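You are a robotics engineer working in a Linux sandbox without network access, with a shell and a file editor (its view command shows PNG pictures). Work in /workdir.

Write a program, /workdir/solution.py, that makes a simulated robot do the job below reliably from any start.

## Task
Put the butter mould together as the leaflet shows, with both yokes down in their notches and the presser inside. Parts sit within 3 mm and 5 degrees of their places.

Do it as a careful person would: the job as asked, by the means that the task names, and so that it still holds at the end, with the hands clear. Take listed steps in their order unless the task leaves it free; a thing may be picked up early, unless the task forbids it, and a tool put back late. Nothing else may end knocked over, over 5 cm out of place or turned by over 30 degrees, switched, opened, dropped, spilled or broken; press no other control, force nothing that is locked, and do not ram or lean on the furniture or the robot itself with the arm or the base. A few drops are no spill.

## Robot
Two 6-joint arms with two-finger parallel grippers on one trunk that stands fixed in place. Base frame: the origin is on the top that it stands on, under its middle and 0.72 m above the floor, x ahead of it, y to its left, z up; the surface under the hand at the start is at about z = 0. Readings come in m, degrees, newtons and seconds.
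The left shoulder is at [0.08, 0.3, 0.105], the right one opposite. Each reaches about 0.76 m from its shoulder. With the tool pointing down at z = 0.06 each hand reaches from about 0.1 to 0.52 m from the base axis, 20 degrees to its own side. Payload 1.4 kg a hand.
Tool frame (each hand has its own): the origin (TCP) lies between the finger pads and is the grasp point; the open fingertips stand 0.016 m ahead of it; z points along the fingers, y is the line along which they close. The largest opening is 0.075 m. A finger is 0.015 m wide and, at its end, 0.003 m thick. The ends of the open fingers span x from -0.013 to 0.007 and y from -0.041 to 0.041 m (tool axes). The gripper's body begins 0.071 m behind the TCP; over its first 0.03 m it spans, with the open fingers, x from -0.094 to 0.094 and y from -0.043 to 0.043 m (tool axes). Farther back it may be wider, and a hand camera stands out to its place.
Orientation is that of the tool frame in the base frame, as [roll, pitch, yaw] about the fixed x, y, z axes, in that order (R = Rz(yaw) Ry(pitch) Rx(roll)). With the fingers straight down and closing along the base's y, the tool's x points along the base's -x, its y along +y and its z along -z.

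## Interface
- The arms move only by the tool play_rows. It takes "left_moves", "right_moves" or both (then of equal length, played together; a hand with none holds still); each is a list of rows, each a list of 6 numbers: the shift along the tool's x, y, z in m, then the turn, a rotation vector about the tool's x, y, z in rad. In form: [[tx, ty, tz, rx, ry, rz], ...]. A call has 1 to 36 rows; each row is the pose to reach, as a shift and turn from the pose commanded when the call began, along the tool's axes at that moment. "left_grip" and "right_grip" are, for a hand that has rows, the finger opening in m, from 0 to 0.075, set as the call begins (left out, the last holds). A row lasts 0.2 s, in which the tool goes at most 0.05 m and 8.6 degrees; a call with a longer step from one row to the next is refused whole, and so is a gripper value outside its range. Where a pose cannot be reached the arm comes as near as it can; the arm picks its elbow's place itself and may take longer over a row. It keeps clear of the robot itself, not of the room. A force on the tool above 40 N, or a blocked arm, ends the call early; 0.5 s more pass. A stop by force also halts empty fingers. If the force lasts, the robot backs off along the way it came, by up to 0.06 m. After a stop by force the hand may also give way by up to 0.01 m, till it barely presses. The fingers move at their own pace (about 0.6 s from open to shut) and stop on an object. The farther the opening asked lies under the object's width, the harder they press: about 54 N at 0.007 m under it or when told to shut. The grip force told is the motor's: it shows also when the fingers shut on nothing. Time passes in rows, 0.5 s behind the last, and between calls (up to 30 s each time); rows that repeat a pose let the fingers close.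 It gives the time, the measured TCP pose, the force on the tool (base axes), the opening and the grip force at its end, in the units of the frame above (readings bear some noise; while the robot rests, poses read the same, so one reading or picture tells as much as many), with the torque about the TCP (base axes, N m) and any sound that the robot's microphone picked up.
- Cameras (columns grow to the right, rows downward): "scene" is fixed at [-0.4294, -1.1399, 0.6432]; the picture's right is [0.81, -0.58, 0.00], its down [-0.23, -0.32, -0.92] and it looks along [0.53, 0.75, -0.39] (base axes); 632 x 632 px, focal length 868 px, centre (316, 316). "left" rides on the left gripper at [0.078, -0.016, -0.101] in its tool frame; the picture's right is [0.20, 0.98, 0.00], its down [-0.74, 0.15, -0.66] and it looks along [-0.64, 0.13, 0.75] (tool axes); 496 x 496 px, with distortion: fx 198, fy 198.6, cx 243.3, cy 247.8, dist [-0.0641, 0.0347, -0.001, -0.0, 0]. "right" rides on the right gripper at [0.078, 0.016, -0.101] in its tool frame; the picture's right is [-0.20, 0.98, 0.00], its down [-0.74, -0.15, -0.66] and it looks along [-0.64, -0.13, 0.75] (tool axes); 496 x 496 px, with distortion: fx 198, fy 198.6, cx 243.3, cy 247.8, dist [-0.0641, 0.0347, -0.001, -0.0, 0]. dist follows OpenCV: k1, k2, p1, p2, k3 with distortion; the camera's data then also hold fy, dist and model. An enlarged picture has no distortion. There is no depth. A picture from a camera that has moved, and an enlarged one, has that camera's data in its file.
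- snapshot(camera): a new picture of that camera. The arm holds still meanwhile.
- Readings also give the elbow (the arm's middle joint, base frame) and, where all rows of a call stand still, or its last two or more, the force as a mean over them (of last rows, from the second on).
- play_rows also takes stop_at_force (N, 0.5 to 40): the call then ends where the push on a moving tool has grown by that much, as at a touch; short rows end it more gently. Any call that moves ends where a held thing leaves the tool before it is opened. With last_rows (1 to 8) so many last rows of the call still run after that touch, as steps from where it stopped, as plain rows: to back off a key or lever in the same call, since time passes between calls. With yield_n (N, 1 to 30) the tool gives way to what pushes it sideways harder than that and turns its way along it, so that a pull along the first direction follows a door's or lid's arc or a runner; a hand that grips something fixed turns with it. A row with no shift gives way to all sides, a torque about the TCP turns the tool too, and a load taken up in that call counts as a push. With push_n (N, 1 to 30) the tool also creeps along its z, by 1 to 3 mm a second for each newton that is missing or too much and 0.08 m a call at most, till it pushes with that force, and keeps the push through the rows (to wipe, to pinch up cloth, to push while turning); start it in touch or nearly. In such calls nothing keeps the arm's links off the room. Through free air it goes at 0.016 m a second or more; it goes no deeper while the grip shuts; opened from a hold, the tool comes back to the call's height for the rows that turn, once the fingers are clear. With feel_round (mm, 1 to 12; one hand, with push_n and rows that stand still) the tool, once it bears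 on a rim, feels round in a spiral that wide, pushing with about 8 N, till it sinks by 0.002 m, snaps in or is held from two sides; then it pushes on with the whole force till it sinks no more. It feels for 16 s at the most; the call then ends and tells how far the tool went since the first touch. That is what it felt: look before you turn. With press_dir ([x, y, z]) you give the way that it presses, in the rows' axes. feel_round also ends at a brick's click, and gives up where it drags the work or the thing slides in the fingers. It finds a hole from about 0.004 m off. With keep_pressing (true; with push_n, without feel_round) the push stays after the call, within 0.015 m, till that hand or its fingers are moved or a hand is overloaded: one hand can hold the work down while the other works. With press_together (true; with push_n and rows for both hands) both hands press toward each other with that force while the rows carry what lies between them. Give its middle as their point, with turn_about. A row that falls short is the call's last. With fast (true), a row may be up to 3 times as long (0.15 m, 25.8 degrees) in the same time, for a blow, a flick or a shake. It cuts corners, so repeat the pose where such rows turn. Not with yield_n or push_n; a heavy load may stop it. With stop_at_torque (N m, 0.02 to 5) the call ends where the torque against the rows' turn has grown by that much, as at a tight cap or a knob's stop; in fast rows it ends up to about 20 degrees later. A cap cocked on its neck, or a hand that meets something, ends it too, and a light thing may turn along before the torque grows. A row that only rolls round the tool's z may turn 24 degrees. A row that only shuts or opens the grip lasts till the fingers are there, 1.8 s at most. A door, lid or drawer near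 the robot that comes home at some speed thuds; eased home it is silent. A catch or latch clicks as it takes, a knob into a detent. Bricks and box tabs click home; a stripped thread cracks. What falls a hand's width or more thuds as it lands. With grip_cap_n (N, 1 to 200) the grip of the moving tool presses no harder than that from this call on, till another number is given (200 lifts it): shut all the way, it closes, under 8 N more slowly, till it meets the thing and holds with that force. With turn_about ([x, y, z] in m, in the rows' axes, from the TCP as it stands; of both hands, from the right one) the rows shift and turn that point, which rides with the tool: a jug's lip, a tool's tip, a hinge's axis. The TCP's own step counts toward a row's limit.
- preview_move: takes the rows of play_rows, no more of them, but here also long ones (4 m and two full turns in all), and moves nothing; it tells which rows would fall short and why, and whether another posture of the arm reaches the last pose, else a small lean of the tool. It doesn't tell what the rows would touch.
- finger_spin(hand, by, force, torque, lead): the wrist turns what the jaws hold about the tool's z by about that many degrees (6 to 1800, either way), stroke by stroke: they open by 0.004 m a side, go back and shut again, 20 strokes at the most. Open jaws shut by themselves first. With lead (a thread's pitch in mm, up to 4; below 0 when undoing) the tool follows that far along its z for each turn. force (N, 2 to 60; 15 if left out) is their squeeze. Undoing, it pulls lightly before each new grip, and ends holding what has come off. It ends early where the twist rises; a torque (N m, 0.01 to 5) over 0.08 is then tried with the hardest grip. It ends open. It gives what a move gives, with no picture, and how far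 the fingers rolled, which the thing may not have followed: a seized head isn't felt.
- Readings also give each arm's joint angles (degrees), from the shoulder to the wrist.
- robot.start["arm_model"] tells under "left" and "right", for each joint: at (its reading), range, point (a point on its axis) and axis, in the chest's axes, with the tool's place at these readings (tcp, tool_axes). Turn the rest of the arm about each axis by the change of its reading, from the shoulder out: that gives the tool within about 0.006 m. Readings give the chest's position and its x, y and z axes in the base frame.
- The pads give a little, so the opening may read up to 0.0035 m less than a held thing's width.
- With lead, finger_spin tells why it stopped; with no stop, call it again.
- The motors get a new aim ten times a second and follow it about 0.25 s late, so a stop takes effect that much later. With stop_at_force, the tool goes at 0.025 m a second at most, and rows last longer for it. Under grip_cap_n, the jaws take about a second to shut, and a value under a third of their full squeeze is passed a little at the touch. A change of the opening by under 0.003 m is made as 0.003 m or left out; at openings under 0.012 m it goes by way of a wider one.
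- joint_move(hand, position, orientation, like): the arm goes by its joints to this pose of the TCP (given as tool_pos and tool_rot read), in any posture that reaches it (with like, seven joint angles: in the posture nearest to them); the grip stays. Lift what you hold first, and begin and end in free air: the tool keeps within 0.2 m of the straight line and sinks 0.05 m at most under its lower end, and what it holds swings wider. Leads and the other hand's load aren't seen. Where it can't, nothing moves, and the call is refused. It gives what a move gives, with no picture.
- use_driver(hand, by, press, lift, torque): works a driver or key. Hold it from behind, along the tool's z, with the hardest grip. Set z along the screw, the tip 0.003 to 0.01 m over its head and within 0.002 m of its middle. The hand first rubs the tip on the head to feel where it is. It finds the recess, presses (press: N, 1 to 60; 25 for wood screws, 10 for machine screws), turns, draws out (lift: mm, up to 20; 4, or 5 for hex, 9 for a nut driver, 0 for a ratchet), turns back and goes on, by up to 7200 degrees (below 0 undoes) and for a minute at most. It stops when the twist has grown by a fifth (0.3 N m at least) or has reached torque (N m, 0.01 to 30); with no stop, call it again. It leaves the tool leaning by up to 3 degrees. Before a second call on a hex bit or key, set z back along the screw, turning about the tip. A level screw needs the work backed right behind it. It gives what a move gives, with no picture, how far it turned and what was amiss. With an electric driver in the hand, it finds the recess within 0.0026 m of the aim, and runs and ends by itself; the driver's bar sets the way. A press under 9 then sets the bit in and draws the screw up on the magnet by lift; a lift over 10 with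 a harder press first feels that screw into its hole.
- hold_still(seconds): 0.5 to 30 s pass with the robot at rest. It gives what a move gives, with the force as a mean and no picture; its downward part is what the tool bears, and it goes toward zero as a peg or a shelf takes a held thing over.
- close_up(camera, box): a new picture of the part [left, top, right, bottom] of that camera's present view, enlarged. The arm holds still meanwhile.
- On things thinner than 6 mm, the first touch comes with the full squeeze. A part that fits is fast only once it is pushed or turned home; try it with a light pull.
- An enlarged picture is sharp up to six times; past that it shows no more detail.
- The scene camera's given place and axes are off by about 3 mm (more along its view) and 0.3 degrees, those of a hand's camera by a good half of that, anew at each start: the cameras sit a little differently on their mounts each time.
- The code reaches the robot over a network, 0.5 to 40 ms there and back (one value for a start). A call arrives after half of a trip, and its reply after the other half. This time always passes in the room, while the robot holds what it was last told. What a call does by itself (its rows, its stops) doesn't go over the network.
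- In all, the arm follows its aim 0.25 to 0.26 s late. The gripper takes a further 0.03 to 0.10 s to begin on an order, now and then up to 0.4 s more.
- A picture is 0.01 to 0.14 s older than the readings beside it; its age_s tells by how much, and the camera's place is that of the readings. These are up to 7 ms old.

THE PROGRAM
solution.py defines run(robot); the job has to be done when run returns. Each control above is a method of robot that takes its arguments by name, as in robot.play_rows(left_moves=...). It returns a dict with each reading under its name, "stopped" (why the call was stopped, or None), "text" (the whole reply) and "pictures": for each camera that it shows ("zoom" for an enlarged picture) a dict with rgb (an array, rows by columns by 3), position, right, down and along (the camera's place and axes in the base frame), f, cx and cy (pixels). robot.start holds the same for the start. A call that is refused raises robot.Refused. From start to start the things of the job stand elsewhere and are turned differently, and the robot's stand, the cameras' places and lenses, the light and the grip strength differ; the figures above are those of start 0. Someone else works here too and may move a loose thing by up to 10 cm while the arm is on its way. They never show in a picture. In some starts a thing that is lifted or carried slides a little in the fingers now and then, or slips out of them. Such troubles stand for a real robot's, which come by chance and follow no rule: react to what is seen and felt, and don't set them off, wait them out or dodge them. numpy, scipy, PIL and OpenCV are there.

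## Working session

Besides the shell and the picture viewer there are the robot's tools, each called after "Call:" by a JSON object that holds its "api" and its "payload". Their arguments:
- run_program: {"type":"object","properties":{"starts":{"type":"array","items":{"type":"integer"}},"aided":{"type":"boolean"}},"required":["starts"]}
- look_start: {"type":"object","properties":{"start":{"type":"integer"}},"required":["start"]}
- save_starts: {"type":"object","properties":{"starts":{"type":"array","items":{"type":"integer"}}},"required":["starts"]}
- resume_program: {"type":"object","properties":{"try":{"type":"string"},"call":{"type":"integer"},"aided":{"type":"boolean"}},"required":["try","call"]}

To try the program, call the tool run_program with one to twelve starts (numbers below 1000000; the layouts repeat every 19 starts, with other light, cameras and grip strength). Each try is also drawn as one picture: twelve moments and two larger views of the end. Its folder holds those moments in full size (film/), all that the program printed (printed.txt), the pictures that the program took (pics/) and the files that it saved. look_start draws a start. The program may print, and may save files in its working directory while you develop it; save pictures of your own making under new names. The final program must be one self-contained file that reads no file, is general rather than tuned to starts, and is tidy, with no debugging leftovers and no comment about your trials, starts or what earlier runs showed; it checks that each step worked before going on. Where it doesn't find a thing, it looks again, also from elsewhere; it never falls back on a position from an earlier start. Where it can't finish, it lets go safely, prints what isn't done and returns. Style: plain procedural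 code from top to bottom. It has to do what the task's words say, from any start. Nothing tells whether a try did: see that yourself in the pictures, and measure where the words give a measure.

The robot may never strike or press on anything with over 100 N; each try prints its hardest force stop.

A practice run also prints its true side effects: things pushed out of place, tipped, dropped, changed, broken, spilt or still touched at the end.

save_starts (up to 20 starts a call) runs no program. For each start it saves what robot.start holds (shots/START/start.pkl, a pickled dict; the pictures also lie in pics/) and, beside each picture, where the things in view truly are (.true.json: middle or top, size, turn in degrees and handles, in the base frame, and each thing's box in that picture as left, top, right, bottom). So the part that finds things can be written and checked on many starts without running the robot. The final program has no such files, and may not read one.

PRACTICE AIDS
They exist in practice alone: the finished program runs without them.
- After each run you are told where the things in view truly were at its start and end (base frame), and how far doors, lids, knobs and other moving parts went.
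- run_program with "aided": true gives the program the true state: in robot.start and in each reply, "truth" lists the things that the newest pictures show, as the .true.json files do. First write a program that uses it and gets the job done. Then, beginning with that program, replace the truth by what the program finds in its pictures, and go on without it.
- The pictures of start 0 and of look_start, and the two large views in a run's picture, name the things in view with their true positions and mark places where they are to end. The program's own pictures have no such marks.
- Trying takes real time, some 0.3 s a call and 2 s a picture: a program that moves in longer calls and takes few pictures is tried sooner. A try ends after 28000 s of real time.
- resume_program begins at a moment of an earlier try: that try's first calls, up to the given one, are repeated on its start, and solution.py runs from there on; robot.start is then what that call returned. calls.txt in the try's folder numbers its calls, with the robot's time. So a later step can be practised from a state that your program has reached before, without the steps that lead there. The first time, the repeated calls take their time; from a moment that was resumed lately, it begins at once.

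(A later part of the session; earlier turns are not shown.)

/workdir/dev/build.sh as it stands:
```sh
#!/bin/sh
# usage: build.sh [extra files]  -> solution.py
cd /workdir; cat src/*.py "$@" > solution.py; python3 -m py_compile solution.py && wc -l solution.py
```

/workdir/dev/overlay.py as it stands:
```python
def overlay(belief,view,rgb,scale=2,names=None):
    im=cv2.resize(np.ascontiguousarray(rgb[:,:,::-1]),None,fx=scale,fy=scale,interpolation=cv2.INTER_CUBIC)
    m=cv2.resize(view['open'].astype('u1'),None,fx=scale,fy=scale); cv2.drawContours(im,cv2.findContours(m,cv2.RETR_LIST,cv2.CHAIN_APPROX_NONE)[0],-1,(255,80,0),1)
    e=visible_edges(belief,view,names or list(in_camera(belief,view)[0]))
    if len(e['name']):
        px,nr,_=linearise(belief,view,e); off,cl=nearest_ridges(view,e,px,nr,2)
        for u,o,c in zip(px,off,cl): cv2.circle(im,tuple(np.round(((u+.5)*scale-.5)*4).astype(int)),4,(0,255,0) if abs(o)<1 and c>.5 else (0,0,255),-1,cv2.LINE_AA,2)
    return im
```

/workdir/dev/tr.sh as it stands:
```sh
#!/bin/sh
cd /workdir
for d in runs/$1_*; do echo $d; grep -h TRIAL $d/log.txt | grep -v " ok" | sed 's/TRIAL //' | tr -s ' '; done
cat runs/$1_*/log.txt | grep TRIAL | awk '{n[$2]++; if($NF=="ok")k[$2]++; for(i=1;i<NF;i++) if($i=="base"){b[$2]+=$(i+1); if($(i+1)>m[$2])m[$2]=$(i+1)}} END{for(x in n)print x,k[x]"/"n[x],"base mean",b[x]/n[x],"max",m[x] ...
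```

Call:
{"api": "run_program", "payload": {"starts": [3013,3014,3015,3016,2011,2001,2002,3005], "aided": true}}

```text
start 3013: the program ran to its end; ended at 723 s after 371 calls; force stops 0; side effects: none; picture: runs/051_start3013/film.png
truly, at the start (base frame, m): carved mould base middle [0.429, -0.135, 0.011], turned 175.0 degrees; mould side middle [0.345, 0.168, 0.046], turned 0.0 degrees; mould end middle [0.325, -0.284, 0.046], turned -90.0 degrees; mould yoke middle [0.359, 0.266, 0.019], turned 176.0 degrees; mould side middle [0.345, 0.112, 0.046], turned 0.0 degrees; mould end middle [0.325, -0.336, 0.046], turned -90.0 degrees; mould yoke middle [0.21, -0.036, 0.019], turned 84.0 degrees; butter presser middle [0.243, -0.546, 0.05], turned -10.0 degrees; cream crock middle [0.685, 0.4, 0.075], turned -90.0 degrees; leaflet middle [0.678, -0.115, 0.133], turned -93.0 degrees; butter crock middle [0.695, -0.56, 0.045], turned -90.0 degrees
truly, at the end (base frame, m): carved mould base middle [0.426, -0.135, 0.011], turned 174.0 degrees; mould side middle [0.422, -0.17, 0.05], turned 174.0 degrees; mould end middle [0.486, -0.141, 0.05], turned -6.0 degrees; mould yoke middle [0.504, -0.143, 0.076], turned 174.0 degrees; mould side middle [0.429, -0.099, 0.05], turned -6.0 degrees; mould end middle [0.366, -0.129, 0.05], turned -6.0 degrees; mould yoke middle [0.349, -0.127, 0.076], turned 174.0 degrees; butter presser middle [0.243, -0.546, 0.05], turned -10.0 degrees; leaflet middle [0.678, -0.115, 0.133], turned -93.0 degrees
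[371] The mould is put together.

start 3014: the program ran to its end; ended at 700 s after 382 calls; force stops 0; side effects: none; picture: runs/051_start3014/film.png
truly, at the start (base frame, m): carved mould base middle [0.386, -0.007, 0.011], turned -29.0 degrees; mould side middle [0.345, 0.268, 0.046], turned 0.0 degrees; mould end middle [0.325, -0.184, 0.046], turned -90.0 degrees; mould yoke middle [0.138, 0.438, 0.019], turned 82.0 degrees; mould side middle [0.345, 0.212, 0.046], turned 0.0 degrees; mould end middle [0.325, -0.236, 0.046], turned -90.0 degrees; mould yoke middle [0.326, 0.374, 0.019], turned -25.0 degrees; butter presser middle [0.303, -0.376, 0.05], turned 55.0 degrees; butter crock middle [0.695, -0.46, 0.045], turned -90.0 degrees; cream crock middle [0.685, 0.5, 0.075], turned -90.0 degrees; leaflet middle [0.675, 0.05, 0.133], turned -95.0 degrees
truly, at the end (base frame, m): carved mould base middle [0.381, -0.006, 0.011], turned -29.0 degrees; mould side middle [0.398, 0.026, 0.05], turned -29.0 degrees; mould end middle [0.434, -0.034, 0.05], turned -29.0 degrees; mould yoke middle [0.313, 0.032, 0.076], turned 151.0 degrees; mould side middle [0.363, -0.037, 0.05], turned 151.0 degrees; mould end middle [0.329, 0.024, 0.05], turned -29.0 degrees; mould yoke middle [0.449, -0.043, 0.076], turned 151.0 degrees; butter presser middle [0.303, -0.376, 0.05], turned 55.0 degrees; leaflet middle [0.675, 0.05, 0.133], turned -95.0 degrees
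[382] The mould is put together.

start 3015: the program ran to its end; ended at 644 s after 347 calls; force stops 0; side effects: none; picture: runs/051_start3015/film.png
truly, at the start (base frame, m): carved mould base middle [0.317, 0.002, 0.011], turned 126.0 degrees; mould side middle [0.345, 0.268, 0.046], turned 0.0 degrees; mould end middle [0.325, -0.184, 0.046], turned -90.0 degrees; mould yoke middle [0.408, 0.413, 0.019], turned 63.0 degrees; mould side middle [0.345, 0.212, 0.046], turned 0.0 degrees; mould end middle [0.325, -0.236, 0.046], turned -90.0 degrees; mould yoke middle [0.247, 0.159, 0.019], turned 77.0 degrees; butter presser middle [0.389, -0.37, 0.05], turned -35.0 degrees; leaflet middle [0.652, -0.102, 0.133], turned -79.0 degrees; butter crock middle [0.695, -0.46, 0.045], turned -90.0 degrees; cream crock middle [0.685, 0.5, 0.075], turned -90.0 degrees
truly, at the end (base frame, m): carved mould base middle [0.315, 0.003, 0.011], turned 125.0 degrees; mould side middle [0.285, -0.017, 0.05], turned 125.0 degrees; mould end middle [0.281, 0.053, 0.05], turned -55.0 degrees; mould yoke middle [0.359, -0.061, 0.076], turned -55.0 degrees; mould side middle [0.344, 0.024, 0.05], turned -55.0 degrees; mould end middle [0.349, -0.046, 0.05], turned -55.0 degrees; mould yoke middle [0.27, 0.067, 0.076], turned 125.0 degrees; butter presser middle [0.389, -0.37, 0.05], turned -35.0 degrees; leaflet middle [0.652, -0.102, 0.133], turned -79.0 degrees
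[347] The mould is put together.

start 3016: the program ran to its end; ended at 788 s after 407 calls; force stops 0; side effects: none; picture: runs/051_start3016/film.png
truly, at the start (base frame, m): carved mould base middle [0.27, -0.248, 0.011], turned -62.0 degrees; mould side middle [0.295, 0.018, 0.046], turned 0.0 degrees; mould end middle [0.275, -0.434, 0.046], turned -90.0 degrees; mould yoke middle [0.464, -0.013, 0.019], turned 41.0 degrees; mould side middle [0.295, -0.038, 0.046], turned 0.0 degrees; mould end middle [0.275, -0.486, 0.046], turned -90.0 degrees; mould yoke middle [0.24, 0.162, 0.019], turned -2.0 degrees; butter presser middle [0.286, -0.626, 0.05], turned 40.0 degrees; leaflet middle [0.576, -0.383, 0.133], turned -90.0 degrees; cream crock middle [0.635, 0.25, 0.075], turned -90.0 degrees
truly, at the end (base frame, m): carved mould base middle [0.27, -0.248, 0.011], turned -65.0 degrees; mould side middle [0.237, -0.263, 0.05], turned 115.0 degrees; mould end middle [0.295, -0.302, 0.05], turned -65.0 degrees; mould yoke middle [0.237, -0.177, 0.076], turned -65.0 degrees; mould side middle [0.302, -0.233, 0.05], turned -65.0 degrees; mould end middle [0.245, -0.193, 0.05], turned -65.0 degrees; mould yoke middle [0.302, -0.319, 0.076], turned -65.0 degrees; butter presser middle [0.286, -0.626, 0.05], turned 40.0 degrees; leaflet middle [0.576, -0.383, 0.133], turned -90.0 degrees
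[108] Setback: end 1 did not go home
[261]   !! play_rows stopped in row 23 (left hand): the held thing left the tool; the commanded pose is now the measured one []
[263] Setback: yoke 1 has left the fingers
[407] The mould is put together.

start 2011: the program ran to its end; ended at 663 s after 363 calls; force stops 0; side effects: none; picture: runs/051_start2011/film.png
truly, at the start (base frame, m): carved mould base middle [0.254, -0.126, 0.011], turned 70.0 degrees; mould side middle [0.345, 0.168, 0.046], turned 0.0 degrees; mould end middle [0.325, -0.284, 0.046], turned -90.0 degrees; mould yoke middle [0.287, 0.232, 0.019], turned 41.0 degrees; mould side middle [0.345, 0.112, 0.046], turned 0.0 degrees; mould end middle [0.325, -0.336, 0.046], turned -90.0 degrees; mould yoke middle [0.438, 0.356, 0.019], turned -101.0 degrees; butter presser middle [0.184, -0.429, 0.05], turned -102.0 degrees; leaflet middle [0.559, -0.221, 0.133], turned -72.0 degrees; cream crock middle [0.685, 0.4, 0.075], turned -90.0 degrees; butter crock middle [0.695, -0.56, 0.045], turned -90.0 degrees
truly, at the end (base frame, m): carved mould base middle [0.253, -0.123, 0.011], turned 69.0 degrees; mould side middle [0.219, -0.11, 0.05], turned 69.0 degrees; mould end middle [0.274, -0.067, 0.05], turned -111.0 degrees; mould yoke middle [0.226, -0.196, 0.076], turned 70.0 degrees; mould side middle [0.287, -0.136, 0.05], turned -111.0 degrees; mould end middle [0.232, -0.179, 0.05], turned -111.0 degrees; mould yoke middle [0.28, -0.05, 0.076], turned -111.0 degrees; butter presser middle [0.184, -0.429, 0.05], turned -102.0 degrees; leaflet middle [0.559, -0.221, 0.133], turned -72.0 degrees
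[100] Setback: side 1 did not go home
[363] The mould is put together.

start 2001: the program ran to its end; ended at 684 s after 362 calls; force stops 0; side effects: none; picture: runs/051_start2001/film.png
truly, at the start (base frame, m): carved mould base middle [0.396, -0.184, 0.011], turned -129.0 degrees; mould side middle [0.345, 0.068, 0.046], turned 0.0 degrees; mould end middle [0.325, -0.384, 0.046], turned -90.0 degrees; mould yoke middle [0.47, 0.238, 0.019], turned 111.0 degrees; mould side middle [0.345, 0.012, 0.046], turned 0.0 degrees; mould end middle [0.325, -0.436, 0.046], turned -90.0 degrees; mould yoke middle [0.346, 0.124, 0.019], turned 95.0 degrees; butter presser middle [0.349, -0.586, 0.05], turned 72.0 degrees; leaflet middle [0.648, -0.266, 0.133], turned -85.0 degrees; cream crock middle [0.685, 0.3, 0.075], turned -90.0 degrees
truly, at the end (base frame, m): carved mould base middle [0.387, -0.191, 0.011], turned -130.0 degrees; mould side middle [0.415, -0.213, 0.05], turned -130.0 degrees; mould end middle [0.349, -0.237, 0.05], turned -130.0 degrees; mould yoke middle [0.338, -0.25, 0.076], turned -130.0 degrees; mould side middle [0.36, -0.167, 0.05], turned 50.0 degrees; mould end middle [0.426, -0.144, 0.05], turned -130.0 degrees; mould yoke middle [0.437, -0.13, 0.076], turned 50.0 degrees; butter presser middle [0.349, -0.586, 0.05], turned 72.0 degrees; leaflet middle [0.648, -0.266, 0.133], turned -85.0 degrees
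[362] The mould is put together.

start 2002: the program ran to its end; ended at 674 s after 352 calls; force stops 0; side effects: none; picture: runs/051_start2002/film.png
truly, at the start (base frame, m): carved mould base middle [0.25, -0.216, 0.011], turned 164.0 degrees; mould side middle [0.295, 0.018, 0.046], turned 0.0 degrees; mould end middle [0.275, -0.434, 0.046], turned -90.0 degrees; mould yoke middle [0.346, 0.202, 0.019], turned -80.0 degrees; mould side middle [0.295, -0.038, 0.046], turned 0.0 degrees; mould end middle [0.275, -0.486, 0.046], turned -90.0 degrees; mould yoke middle [0.392, -0.097, 0.019], turned 74.0 degrees; butter presser middle [0.329, -0.575, 0.05], turned -160.0 degrees; cream crock middle [0.635, 0.25, 0.075], turned -90.0 degrees; leaflet middle [0.571, -0.348, 0.133], turned -88.0 degrees
truly, at the end (base frame, m): carved mould base middle [0.254, -0.216, 0.011], turned 164.0 degrees; mould side middle [0.244, -0.251, 0.05], turned 164.0 degrees; mould end middle [0.311, -0.233, 0.05], turned -16.0 degrees; mould yoke middle [0.179, -0.196, 0.076], turned 164.0 degrees; mould side middle [0.264, -0.181, 0.05], turned -15.0 degrees; mould end middle [0.196, -0.201, 0.05], turned -16.0 degrees; mould yoke middle [0.329, -0.237, 0.076], turned 164.0 degrees; butter presser middle [0.329, -0.575, 0.05], turned -160.0 degrees; leaflet middle [0.571, -0.348, 0.133], turned -88.0 degrees
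[352] The mould is put together.

start 3005: the program ran to its end; ended at 727 s after 368 calls; force stops 0; side effects: none; picture: runs/051_start3005/film.png
truly, at the start (base frame, m): carved mould base middle [0.278, -0.187, 0.011], turned -140.0 degrees; mould side middle [0.345, 0.018, 0.046], turned 0.0 degrees; mould end middle [0.325, -0.434, 0.046], turned -90.0 degrees; mould yoke middle [0.314, 0.086, 0.019], turned -107.0 degrees; mould side middle [0.345, -0.038, 0.046], turned 0.0 degrees; mould end middle [0.325, -0.486, 0.046], turned -90.0 degrees; mould yoke middle [0.486, 0.122, 0.019], turned -144.0 degrees; butter presser middle [0.53, -0.467, 0.05], turned 65.0 degrees; cream crock middle [0.685, 0.25, 0.075], turned -90.0 degrees
truly, at the end (base frame, m): carved mould base middle [0.276, -0.187, 0.011], turned -141.0 degrees; mould side middle [0.299, -0.215, 0.05], turned -141.0 degrees; mould end middle [0.23, -0.226, 0.05], turned -141.0 degrees; mould yoke middle [0.337, -0.138, 0.076], turned -141.0 degrees; mould side middle [0.254, -0.159, 0.05], turned 39.0 degrees; mould end middle [0.322, -0.149, 0.05], turned -141.0 degrees; mould yoke middle [0.216, -0.236, 0.076], turned 39.0 degrees; butter presser middle [0.53, -0.467, 0.05], turned 65.0 degrees; leaflet middle [0.631, -0.169, 0.133], turned -93.0 degrees
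[368] The mould is put together.
```

```bash
cd /workdir; dev/tr.sh 051 | cut -c1-150
```

```text
runs/051_start2001
runs/051_start2002
runs/051_start2011
runs/051_start3005
pre18out right -1 [-0. -2.9 -3. 0.2] base 0.6 [-2. -4. 7.] yoke 1 did not go home
runs/051_start3013
runs/051_start3014
runs/051_start3015
runs/051_start3016
pre18in 26/26 base mean 0.311538 max 0.8
pre18out 37/38 base mean 0.613158 max 3.6
```

```bash
cd /workdir; cp -r src dev/src_v11; dev/build.sh dev/debug.py; df -h /workdir | tail -1; grep -l "left the fingers" runs/0[2-4]*/printed.txt | sed 's/.*start//; s/\/.*//' | sort -n | uniq -c | tr '\n' ' ' | tr -s ' '
```

```text
2296 solution.py
/dev/vda        252G   20G   62G  24% /
 1 0 1 1 1 2 1 3 1 5 2 6 1 7 1 8 1 9 1 11 1 21 1 24 1 25 2 42 1 43 1 45 1 46 1 47 1 48 1 49 1 50 1 57 1 60 1 61 1 62 1 63 1 64 1 65 1 66 1 67 1 68 1 69 1 70 1 71 1 72 1 73 1 74 1 75 1 76 1 81 2 1004 1 2002 1 2005 2 2006 1 2009 2 3013 1 3015 1 3016 
```

Call:
{"api": "run_program", "payload": {"starts": [3013,3016,3015,2005,2006,2009,1004,4001,4002,4003,4004,4005], "aided": true}}

```text
start 3013: the program ran to its end; ended at 742 s after 383 calls; force stops 0; side effects: none; picture: runs/052_start3013/film.png
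truly, at the start (base frame, m): carved mould base middle [0.429, -0.135, 0.011], turned 175.0 degrees; mould side middle [0.345, 0.168, 0.046], turned 0.0 degrees; mould end middle [0.325, -0.284, 0.046], turned -90.0 degrees; mould yoke middle [0.359, 0.266, 0.019], turned 176.0 degrees; mould side middle [0.345, 0.112, 0.046], turned 0.0 degrees; mould end middle [0.325, -0.336, 0.046], turned -90.0 degrees; mould yoke middle [0.21, -0.036, 0.019], turned 84.0 degrees; butter presser middle [0.243, -0.546, 0.05], turned -10.0 degrees; cream crock middle [0.685, 0.4, 0.075], turned -90.0 degrees; leaflet middle [0.678, -0.115, 0.133], turned -93.0 degrees; butter crock middle [0.695, -0.56, 0.045], turned -90.0 degrees
truly, at the end (base frame, m): carved mould base middle [0.429, -0.134, 0.011], turned 175.0 degrees; mould side middle [0.425, -0.17, 0.05], turned 174.0 degrees; mould end middle [0.488, -0.14, 0.05], turned -5.0 degrees; mould yoke middle [0.506, -0.142, 0.076], turned -5.0 degrees; mould side middle [0.432, -0.098, 0.05], turned -5.0 degrees; mould end middle [0.369, -0.129, 0.05], turned -6.0 degrees; mould yoke middle [0.351, -0.127, 0.076], turned 175.0 degrees; butter presser middle [0.428, -0.135, 0.072], turned 174.0 degrees
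[101]   !! play_rows stopped in row 5 (right hand): the held thing left the tool; the commanded pose is now the measured one []
[103] Setback: side 1 has left the fingers
[128] Setback: the fingers did not close on side 1
[383] The mould is put together.

start 3016: the program ran to its end; ended at 480 s after 257 calls; force stops 0; side effects: none; picture: runs/052_start3016/film.png
truly, at the start (base frame, m): carved mould base middle [0.27, -0.248, 0.011], turned -62.0 degrees; mould side middle [0.295, 0.018, 0.046], turned 0.0 degrees; mould end middle [0.275, -0.434, 0.046], turned -90.0 degrees; mould yoke middle [0.464, -0.013, 0.019], turned 41.0 degrees; mould side middle [0.295, -0.038, 0.046], turned 0.0 degrees; mould end middle [0.275, -0.486, 0.046], turned -90.0 degrees; mould yoke middle [0.24, 0.162, 0.019], turned -2.0 degrees; butter presser middle [0.286, -0.626, 0.05], turned 40.0 degrees; leaflet middle [0.576, -0.383, 0.133], turned -90.0 degrees; cream crock middle [0.635, 0.25, 0.075], turned -90.0 degrees
truly, at the end (base frame, m): carved mould base middle [0.272, -0.247, 0.011], turned -63.0 degrees; mould side middle [0.239, -0.264, 0.05], turned 117.0 degrees; mould end middle [0.299, -0.301, 0.05], turned -63.0 degrees; mould yoke middle [0.236, -0.178, 0.076], turned -63.0 degrees; mould side middle [0.304, -0.232, 0.05], turned -63.0 degrees; mould end middle [0.244, -0.194, 0.05], turned -63.0 degrees; mould yoke middle [0.307, -0.317, 0.076], turned -63.0 degrees; butter presser middle [0.271, -0.248, 0.072], turned 117.0 degrees
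[257] The mould is put together.

start 3015: the program ran to its end; ended at 564 s after 306 calls; force stops 0; side effects: none; picture: runs/052_start3015/film.png
truly, at the start (base frame, m): carved mould base middle [0.317, 0.002, 0.011], turned 126.0 degrees; mould side middle [0.345, 0.268, 0.046], turned 0.0 degrees; mould end middle [0.325, -0.184, 0.046], turned -90.0 degrees; mould yoke middle [0.408, 0.413, 0.019], turned 63.0 degrees; mould side middle [0.345, 0.212, 0.046], turned 0.0 degrees; mould end middle [0.325, -0.236, 0.046], turned -90.0 degrees; mould yoke middle [0.247, 0.159, 0.019], turned 77.0 degrees; butter presser middle [0.389, -0.37, 0.05], turned -35.0 degrees; leaflet middle [0.652, -0.102, 0.133], turned -79.0 degrees; butter crock middle [0.695, -0.46, 0.045], turned -90.0 degrees; cream crock middle [0.685, 0.5, 0.075], turned -90.0 degrees
truly, at the end (base frame, m): carved mould base middle [0.316, 0.003, 0.011], turned 125.0 degrees; mould side middle [0.286, -0.017, 0.05], turned 125.0 degrees; mould end middle [0.35, -0.046, 0.05], turned -55.0 degrees; mould yoke middle [0.36, -0.061, 0.076], turned -55.0 degrees; mould side middle [0.345, 0.024, 0.05], turned -55.0 degrees; mould end middle [0.281, 0.052, 0.05], turned -55.0 degrees; mould yoke middle [0.271, 0.067, 0.076], turned 125.0 degrees; butter presser middle [0.315, 0.002, 0.072], turned -55.0 degrees
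[266]   !! play_rows stopped in row 7 (right hand): the held thing left the tool; the commanded pose is now the measured one []
[268] Setback: presser has left the fingers
[306] The mould is put together.

start 2005: the program ran to its end; ended at 432 s after 240 calls; force stops 0; side effects: none; picture: runs/052_start2005/film.png
truly, at the start (base frame, m): carved mould base middle [0.35, -0.279, 0.011], turned -55.0 degrees; mould side middle [0.295, 0.018, 0.046], turned 0.0 degrees; mould end middle [0.275, -0.434, 0.046], turned -90.0 degrees; mould yoke middle [0.392, 0.077, 0.019], turned -76.0 degrees; mould side middle [0.295, -0.038, 0.046], turned 0.0 degrees; mould end middle [0.275, -0.486, 0.046], turned -90.0 degrees; mould yoke middle [0.227, 0.156, 0.019], turned -179.0 degrees; butter presser middle [0.349, -0.623, 0.05], turned 8.0 degrees; leaflet middle [0.576, -0.373, 0.133], turned -90.0 degrees; cream crock middle [0.635, 0.25, 0.075], turned -90.0 degrees
truly, at the end (base frame, m): carved mould base middle [0.344, -0.279, 0.011], turned -55.0 degrees; mould side middle [0.314, -0.3, 0.05], turned 125.0 degrees; mould end middle [0.378, -0.329, 0.05], turned -55.0 degrees; mould yoke middle [0.389, -0.343, 0.076], turned -55.0 degrees; mould side middle [0.373, -0.258, 0.05], turned -55.0 degrees; mould end middle [0.309, -0.231, 0.05], turned -55.0 degrees; mould yoke middle [0.299, -0.216, 0.076], turned 125.0 degrees; butter presser middle [0.342, -0.279, 0.072], turned 125.0 degrees
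[240] The mould is put together.

start 2006: the program ran to its end; ended at 543 s after 296 calls; force stops 0; side effects: none; picture: runs/052_start2006/film.png
truly, at the start (base frame, m): carved mould base middle [0.429, -0.135, 0.011], turned 175.0 degrees; mould side middle [0.345, 0.168, 0.046], turned 0.0 degrees; mould end middle [0.325, -0.284, 0.046], turned -90.0 degrees; mould yoke middle [0.359, 0.266, 0.019], turned 176.0 degrees; mould side middle [0.345, 0.112, 0.046], turned 0.0 degrees; mould end middle [0.325, -0.336, 0.046], turned -90.0 degrees; mould yoke middle [0.21, -0.036, 0.019], turned 84.0 degrees; butter presser middle [0.243, -0.546, 0.05], turned -10.0 degrees; cream crock middle [0.685, 0.4, 0.075], turned -90.0 degrees; leaflet middle [0.678, -0.115, 0.133], turned -93.0 degrees; butter crock middle [0.695, -0.56, 0.045], turned -90.0 degrees
truly, at the end (base frame, m): carved mould base middle [0.431, -0.138, 0.011], turned 175.0 degrees; mould side middle [0.427, -0.174, 0.05], turned 175.0 degrees; mould end middle [0.491, -0.145, 0.05], turned -5.0 degrees; mould yoke middle [0.509, -0.146, 0.076], turned -6.0 degrees; mould side middle [0.434, -0.102, 0.05], turned -5.0 degrees; mould end middle [0.371, -0.133, 0.05], turned -6.0 degrees; mould yoke middle [0.353, -0.131, 0.076], turned 175.0 degrees; butter presser middle [0.43, -0.139, 0.072], turned 174.0 degrees
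[36] Setback: side 2 is not seen where it should be
[296] The mould is put together.

start 2009: the program ran to its end; ended at 528 s after 270 calls; force stops 0; side effects: none; picture: runs/052_start2009/film.png
truly, at the start (base frame, m): carved mould base middle [0.27, -0.248, 0.011], turned -62.0 degrees; mould side middle [0.295, 0.018, 0.046], turned 0.0 degrees; mould end middle [0.275, -0.434, 0.046], turned -90.0 degrees; mould yoke middle [0.464, -0.013, 0.019], turned 41.0 degrees; mould side middle [0.295, -0.038, 0.046], turned 0.0 degrees; mould end middle [0.275, -0.486, 0.046], turned -90.0 degrees; mould yoke middle [0.24, 0.162, 0.019], turned -2.0 degrees; butter presser middle [0.286, -0.626, 0.05], turned 40.0 degrees; leaflet middle [0.576, -0.383, 0.133], turned -90.0 degrees; cream crock middle [0.635, 0.25, 0.075], turned -90.0 degrees
truly, at the end (base frame, m): carved mould base middle [0.272, -0.248, 0.011], turned -63.0 degrees; mould side middle [0.24, -0.265, 0.05], turned 117.0 degrees; mould end middle [0.299, -0.302, 0.05], turned -63.0 degrees; mould yoke middle [0.237, -0.179, 0.076], turned -63.0 degrees; mould side middle [0.305, -0.232, 0.05], turned -63.0 degrees; mould end middle [0.245, -0.195, 0.05], turned -63.0 degrees; mould yoke middle [0.307, -0.318, 0.076], turned -63.0 degrees; butter presser middle [0.272, -0.25, 0.072], turned 117.0 degrees
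[58]   !! play_rows stopped in row 6 (right hand): the held thing left the tool; the commanded pose is now the measured one []
[60] Setback: side 1 has left the fingers
[270] The mould is put together.

start 1004: the program ran to its end; ended at 533 s after 294 calls; force stops 0; side effects: none; picture: runs/052_start1004/film.png
truly, at the start (base frame, m): carved mould base middle [0.254, -0.126, 0.011], turned 70.0 degrees; mould side middle [0.345, 0.168, 0.046], turned 0.0 degrees; mould end middle [0.325, -0.284, 0.046], turned -90.0 degrees; mould yoke middle [0.287, 0.232, 0.019], turned 41.0 degrees; mould side middle [0.345, 0.112, 0.046], turned 0.0 degrees; mould end middle [0.325, -0.336, 0.046], turned -90.0 degrees; mould yoke middle [0.438, 0.356, 0.019], turned -101.0 degrees; butter presser middle [0.184, -0.429, 0.05], turned -102.0 degrees; leaflet middle [0.559, -0.221, 0.133], turned -72.0 degrees; cream crock middle [0.685, 0.4, 0.075], turned -90.0 degrees; butter crock middle [0.695, -0.56, 0.045], turned -90.0 degrees
truly, at the end (base frame, m): carved mould base middle [0.25, -0.126, 0.011], turned 70.0 degrees; mould side middle [0.216, -0.114, 0.05], turned 70.0 degrees; mould end middle [0.229, -0.183, 0.05], turned -110.0 degrees; mould yoke middle [0.223, -0.2, 0.076], turned -110.0 degrees; mould side middle [0.284, -0.139, 0.05], turned -110.0 degrees; mould end middle [0.27, -0.07, 0.05], turned -110.0 degrees; mould yoke middle [0.276, -0.053, 0.076], turned -110.0 degrees; butter presser middle [0.249, -0.127, 0.072], turned -110.0 degrees
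[294] The mould is put together.

start 4001: the program ran to its end; ended at 555 s after 304 calls; force stops 0; side effects: none; picture: runs/052_start4001/film.png
truly, at the start (base frame, m): carved mould base middle [0.429, -0.135, 0.011], turned 175.0 degrees; mould side middle [0.345, 0.168, 0.046], turned 0.0 degrees; mould end middle [0.325, -0.284, 0.046], turned -90.0 degrees; mould yoke middle [0.359, 0.266, 0.019], turned 176.0 degrees; mould side middle [0.345, 0.112, 0.046], turned 0.0 degrees; mould end middle [0.325, -0.336, 0.046], turned -90.0 degrees; mould yoke middle [0.21, -0.036, 0.019], turned 84.0 degrees; butter presser middle [0.243, -0.546, 0.05], turned -10.0 degrees; cream crock middle [0.685, 0.4, 0.075], turned -90.0 degrees; leaflet middle [0.678, -0.115, 0.133], turned -93.0 degrees; butter crock middle [0.695, -0.56, 0.045], turned -90.0 degrees
truly, at the end (base frame, m): carved mould base middle [0.428, -0.139, 0.011], turned 174.0 degrees; mould side middle [0.424, -0.175, 0.05], turned 174.0 degrees; mould end middle [0.488, -0.145, 0.05], turned -6.0 degrees; mould yoke middle [0.506, -0.147, 0.076], turned -6.0 degrees; mould side middle [0.431, -0.103, 0.05], turned -6.0 degrees; mould end middle [0.368, -0.133, 0.05], turned -6.0 degrees; mould yoke middle [0.35, -0.131, 0.076], turned 174.0 degrees; butter presser middle [0.427, -0.14, 0.072], turned 174.0 degrees
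[304] The mould is put together.

start 4002: the program ran to its end; ended at 626 s after 324 calls; force stops 0; side effects: none; picture: runs/052_start4002/film.png
truly, at the start (base frame, m): carved mould base middle [0.386, -0.007, 0.011], turned -29.0 degrees; mould side middle [0.345, 0.268, 0.046], turned 0.0 degrees; mould end middle [0.325, -0.184, 0.046], turned -90.0 degrees; mould yoke middle [0.138, 0.438, 0.019], turned 82.0 degrees; mould side middle [0.345, 0.212, 0.046], turned 0.0 degrees; mould end middle [0.325, -0.236, 0.046], turned -90.0 degrees; mould yoke middle [0.326, 0.374, 0.019], turned -25.0 degrees; butter presser middle [0.303, -0.376, 0.05], turned 55.0 degrees; butter crock middle [0.695, -0.46, 0.045], turned -90.0 degrees; cream crock middle [0.685, 0.5, 0.075], turned -90.0 degrees; leaflet middle [0.675, 0.05, 0.133], turned -95.0 degrees
truly, at the end (base frame, m): carved mould base middle [0.382, -0.007, 0.011], turned -29.0 degrees; mould side middle [0.4, 0.024, 0.05], turned -29.0 degrees; mould end middle [0.33, 0.023, 0.05], turned -29.0 degrees; mould yoke middle [0.314, 0.031, 0.076], turned 151.0 degrees; mould side middle [0.364, -0.038, 0.05], turned 151.0 degrees; mould end middle [0.434, -0.037, 0.05], turned -29.0 degrees; mould yoke middle [0.45, -0.045, 0.076], turned 151.0 degrees; butter presser middle [0.381, -0.007, 0.072], turned 151.0 degrees
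[38] Setback: the things on the bench were not all found
[324] The mould is put together.

start 4003: the program ran to its end; ended at 539 s after 287 calls; force stops 0; side effects: none; picture: runs/052_start4003/film.png
truly, at the start (base frame, m): carved mould base middle [0.317, 0.002, 0.011], turned 126.0 degrees; mould side middle [0.345, 0.268, 0.046], turned 0.0 degrees; mould end middle [0.325, -0.184, 0.046], turned -90.0 degrees; mould yoke middle [0.408, 0.413, 0.019], turned 63.0 degrees; mould side middle [0.345, 0.212, 0.046], turned 0.0 degrees; mould end middle [0.325, -0.236, 0.046], turned -90.0 degrees; mould yoke middle [0.247, 0.159, 0.019], turned 77.0 degrees; butter presser middle [0.389, -0.37, 0.05], turned -35.0 degrees; leaflet middle [0.652, -0.102, 0.133], turned -79.0 degrees; butter crock middle [0.695, -0.46, 0.045], turned -90.0 degrees; cream crock middle [0.685, 0.5, 0.075], turned -90.0 degrees
truly, at the end (base frame, m): carved mould base middle [0.316, 0.003, 0.011], turned 125.0 degrees; mould side middle [0.286, -0.017, 0.05], turned 125.0 degrees; mould end middle [0.282, 0.052, 0.05], turned -55.0 degrees; mould yoke middle [0.36, -0.061, 0.076], turned -55.0 degrees; mould side middle [0.345, 0.024, 0.05], turned -55.0 degrees; mould end middle [0.35, -0.046, 0.05], turned -56.0 degrees; mould yoke middle [0.272, 0.067, 0.076], turned 125.0 degrees; butter presser middle [0.316, 0.002, 0.072], turned -56.0 degrees
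[287] The mould is put together.

start 4004: the program ran to its end; ended at 482 s after 258 calls; force stops 0; side effects: none; picture: runs/052_start4004/film.png
truly, at the start (base frame, m): carved mould base middle [0.27, -0.248, 0.011], turned -62.0 degrees; mould side middle [0.295, 0.018, 0.046], turned 0.0 degrees; mould end middle [0.275, -0.434, 0.046], turned -90.0 degrees; mould yoke middle [0.464, -0.013, 0.019], turned 41.0 degrees; mould side middle [0.295, -0.038, 0.046], turned 0.0 degrees; mould end middle [0.275, -0.486, 0.046], turned -90.0 degrees; mould yoke middle [0.24, 0.162, 0.019], turned -2.0 degrees; butter presser middle [0.286, -0.626, 0.05], turned 40.0 degrees; leaflet middle [0.576, -0.383, 0.133], turned -90.0 degrees; cream crock middle [0.635, 0.25, 0.075], turned -90.0 degrees
truly, at the end (base frame, m): carved mould base middle [0.271, -0.247, 0.011], turned -63.0 degrees; mould side middle [0.239, -0.264, 0.05], turned 117.0 degrees; mould end middle [0.298, -0.301, 0.05], turned -63.0 degrees; mould yoke middle [0.236, -0.178, 0.076], turned -63.0 degrees; mould side middle [0.303, -0.231, 0.05], turned -63.0 degrees; mould end middle [0.244, -0.194, 0.05], turned -63.0 degrees; mould yoke middle [0.306, -0.317, 0.076], turned -63.0 degrees; butter presser middle [0.27, -0.248, 0.072], turned 117.0 degrees
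[258] The mould is put together.

start 4005: the program ran to its end; ended at 683 s after 344 calls; force stops 0; side effects: none; picture: runs/052_start4005/film.png
truly, at the start (base frame, m): carved mould base middle [0.28, -0.092, 0.011], turned 18.0 degrees; mould side middle [0.295, 0.118, 0.046], turned 0.0 degrees; mould end middle [0.275, -0.334, 0.046], turned -90.0 degrees; mould yoke middle [0.358, 0.193, 0.019], turned -100.0 degrees; mould side middle [0.295, 0.062, 0.046], turned 0.0 degrees; mould end middle [0.275, -0.386, 0.046], turned -90.0 degrees; mould yoke middle [0.164, 0.209, 0.019], turned 3.0 degrees; butter presser middle [0.192, -0.525, 0.05], turned -127.0 degrees; leaflet middle [0.589, -0.188, 0.133], turned -97.0 degrees; cream crock middle [0.635, 0.35, 0.075], turned -90.0 degrees; butter crock middle [0.645, -0.61, 0.045], turned -90.0 degrees
truly, at the end (base frame, m): carved mould base middle [0.28, -0.091, 0.011], turned 18.0 degrees; mould side middle [0.291, -0.125, 0.05], turned -162.0 degrees; mould end middle [0.337, -0.073, 0.05], turned 18.0 degrees; mould yoke middle [0.206, -0.115, 0.076], turned -162.0 degrees; mould side middle [0.269, -0.057, 0.05], turned 18.0 degrees; mould end middle [0.223, -0.111, 0.05], turned 18.0 degrees; mould yoke middle [0.354, -0.067, 0.076], turned -162.0 degrees; butter presser middle [0.281, -0.09, 0.072], turned 18.0 degrees
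[145] Setback: end 1 did not go home
[175] Setback: end 1 did not go home
[344] The mould is put together.
```

```bash
cd /workdir; grep "look\|>>>" runs/052_start4002/log.txt | head -26 | cut -c1-150; echo; sed -n '/TAKE end/,/TAKE yoke/p' runs/052_start4005/log.txt | grep " fit \| hover \| led \| end \|>>>\|base moved\|TAKE\|leans\|ERR [a-z]" | sed 's/base:[0-9./]* //; s/ F .*//' | cut -c1-120 | head -60
```

```text
  look 1 c7 scene  LOST ['yoke 2'] 
  look 2 c9 left base:591/0.96 leaflet:192/0.50 LOST ['yoke 2'] 
  look 3 c11 left base:529/0.91 LOST ['yoke 2'] 
  look 4 c13 left  LOST ['yoke 2'] 
  look 5 c16 right base:436/0.92 LOST ['yoke 2'] 
  look 6 c18 right base:535/0.99 LOST ['yoke 2'] 
  look 7 c20 right  LOST ['yoke 2'] 
  look 8 c23 left base:305/0.98 LOST ['yoke 2'] 
  look 9 c25 left base:420/0.93 LOST ['yoke 2'] 
  look 10 c27 left base:228/0.88 LOST ['yoke 2'] 
  look 11 c29 left   
  look 12 c32 right base:443/0.90  
  look 13 c34 right base:481/0.99  
  look 14 c36 right base:251/0.96  
  look 15 c38 right   
>>> [38] Setback: the things on the bench were not all found
  look 16 c40 scene  LOST ['yoke 2'] 
  look 17 c42 left base:591/0.95 leaflet:192/0.50 LOST ['yoke 2'] 
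  look 18 c44 left base:525/0.90 LOST ['yoke 2'] 
  look 19 c46 left   
  look 20 c49 right base:436/0.91  
  look 21 c51 right base:525/0.99  
  look 22 c53 right   
  look 23 c56 left base:179/0.97  
  look 24 c59 left base:21/0.76  
  look 25 c64 left base:119/0.98 side1:165/0.99  

TAKE end 2 right call 75 [ 0.  0. 54.] [ 0.1  0.  -1. ]
   SHIFTED end 2 held [-1.7 -0.2 -9.   0.   0.9 -0.1]
 fit end 2 call 87 right (-1, 1) hold [ 0.9 -0.3 61.8]
  look 31 c89 right end2:58/0.74   ERR end2[-2  0  2]
  look 32 c90 scene   ERR end2[-3  1  2]
      hover [-3.2  4.7 87.9] [-0.7  0.  45.1]
      led [ 1.5 -0.3 54.1] [-0.2 -0.3  0. ]
  look 33 c94 right end2:42/0.67   ERR end2[-1  0  2]
      leans 0.9 0.1
      led [ 0.3  1.  31.1] [ 0.3 -0.6 -0.1]
      led [0.7 1.2 8.7] [ 0.2 -0.4 -0.1]
      led [0.5 0.8 1.8] [ 0.1 -0.3 -0.1]
      led [0.9 1.  1. ] [ 0.  -0.1  0.2]
      end [ 1.2 -0.3  1.6] [-0.1 -0.2  0.1]
  base moved [ 0.1 -0.1] -0.1 q [ 54.  -4. 118.  58.  -7. -51.]
TAKE end 1 right call 107 [ 0.  0. 54.] [ 0.1  0.  -1. ]
  look 41 c118 right end1:53/0.91   ERR end1[ 3 -1  0]
 fit end 1 call 120 right (-1, 1) hold [-0.2 -0.1 53.3]
  look 42 c122 right end1:53/0.60   ERR end1[-1 -1  4]
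  look 43 c123 scene   ERR end1[-1 -1  4]
      hover [-4.2  5.1 87.2] [-0.2  0.1 45.2]
      led [-1.1  0.8 54.8] [ 0.5  0.2 -0.2]
   SHIFTED end 1 held [ 5.6 -0.2  0.2 -0.1 -7.3 -0. ]
  look 44 c126 right end1:42/0.74   ERR end1[1 0 5] end1-tilt2/7 side2-tilt3/3
  look 45 c127 scene   ERR end1[2 0 5] end1-tilt2/7 side2-tilt3/3
      leans 2.7 0.2
      led [ 1.5 -1.1 48.8] [-0.2 -0.3  0. ]
  look 46 c129 right end1:43/0.84   ERR side1-tilt6/6 end1[2 0 5] end1-tilt5/0
  look 47 c130 scene   ERR side1-tilt6/6 end1[2 0 4] end1-tilt4/0
      leans -0.2 5.5
      led [ 1.5  0.2 49. ] [-0.  -0.2  0.1]
  look 48 c132 right end1:45/0.93   ERR side1-tilt4/4 end1[ 2 -1  4] end1-tilt5/0
  look 49 c133 scene   ERR side1-tilt4/4 end1[ 2 -1  5] end1-tilt5/0
      leans -0.1 3.8
      led [ 2.8  0.2 50.5] [-0.1 -0.1  0. ]
  look 50 c135 right end1:45/0.91   ERR side1-tilt3/3 end1[ 2 -1  5] end1-tilt5/0
  look 51 c136 scene   ERR side1-tilt3/3 end1[ 2 -1  5] end1-tilt5/0
      leans -0.2 2.9
      led [ 4.   0.4 49.9] [-0.  -0.1  0.2]
  look 52 c138 right end1:43/0.93   ERR end1[ 3 -1  5] end1-tilt5/0
  look 53 c139 scene   ERR end1[ 3 -1  5] end1-tilt5/0
      leans -0.1 1.1
      led [ 5.3 -0.2 28.2] [-0.2 -0.4  0.3]
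      led [ 5.9 -0.3  6.7] [-0.  -0.6  0.5]
      led [5.  0.2 5.2] [ 0.3 -0.   0.5]
  look 54 c144 right end1:23/0.83   ERR end1[ 2 -1  5] end1-tilt5/1 side2-tilt6/6
  look 55 c145 scene end2:20/0.55   ERR end1[ 3 -1  5] end1-tilt5/1 side2-tilt6/6
      end [4.5 0.6 6.7] [0.7 0.2 0. ]
  base moved [0.1 0.2] 0.5 q [ 47.  23.  89.  66.   0. -59.]
>>> [145] Setback: end 1 did not go home
 fit end 1 call 147 right (1, 1) hold [ 1.1  0.3 53.5]
  look 56 c149 right side2:233/0.27 end1:54/0.50   ERR end1[2 0 4] end1-tilt5/0 side2[-1  4  0] side2-tilt0/6
  look 57 c150 scene side2:130/0.12 end2:23/0.48 LOST ['base']  ERR end1[2 2 4] end1-tilt5/0 side2[-1  3  0] side2-tilt0
      hover [-5.   5.  86.8] [ 0.2 -0.1 45.1]
      led [-3.7 -0.7 51.2] [ 0.   0.2 -0. ]
  look 58 c153 right end1:46/0.93   ERR side1-tilt4/3 end1[ 3 -1  5] end1-tilt4/0
  look 59 c154 scene   ERR side1-tilt4/3 end1[ 3 -1  5] end1-tilt4/0
      leans -0.1 3.3
      led [-3.2 -0.1 49.9] [-0.2  0.1 -0.3]
  look 60 c156 right end1:44/0.93   ERR side1-tilt3/2 end1[ 3 -1  5] end1-tilt5/0
```

```bash
cd /workdir; dev/build.sh; python dev/unused.py; grep -n "open(\|pickle\|truth\|import " solution.py; cp solution.py dev/solution_053.py
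```

```text
2156 solution.py
unused top: ['run'] dups []
long 0 120
10:import copy
11:import itertools
13:import cv2
14:import numpy as np
15:from numpy.linalg import inv, norm
16:from scipy.ndimage import distance_transform_edt, gaussian_filter1d, maximum_filter1d
17:from scipy.spatial.transform import Rotation
```

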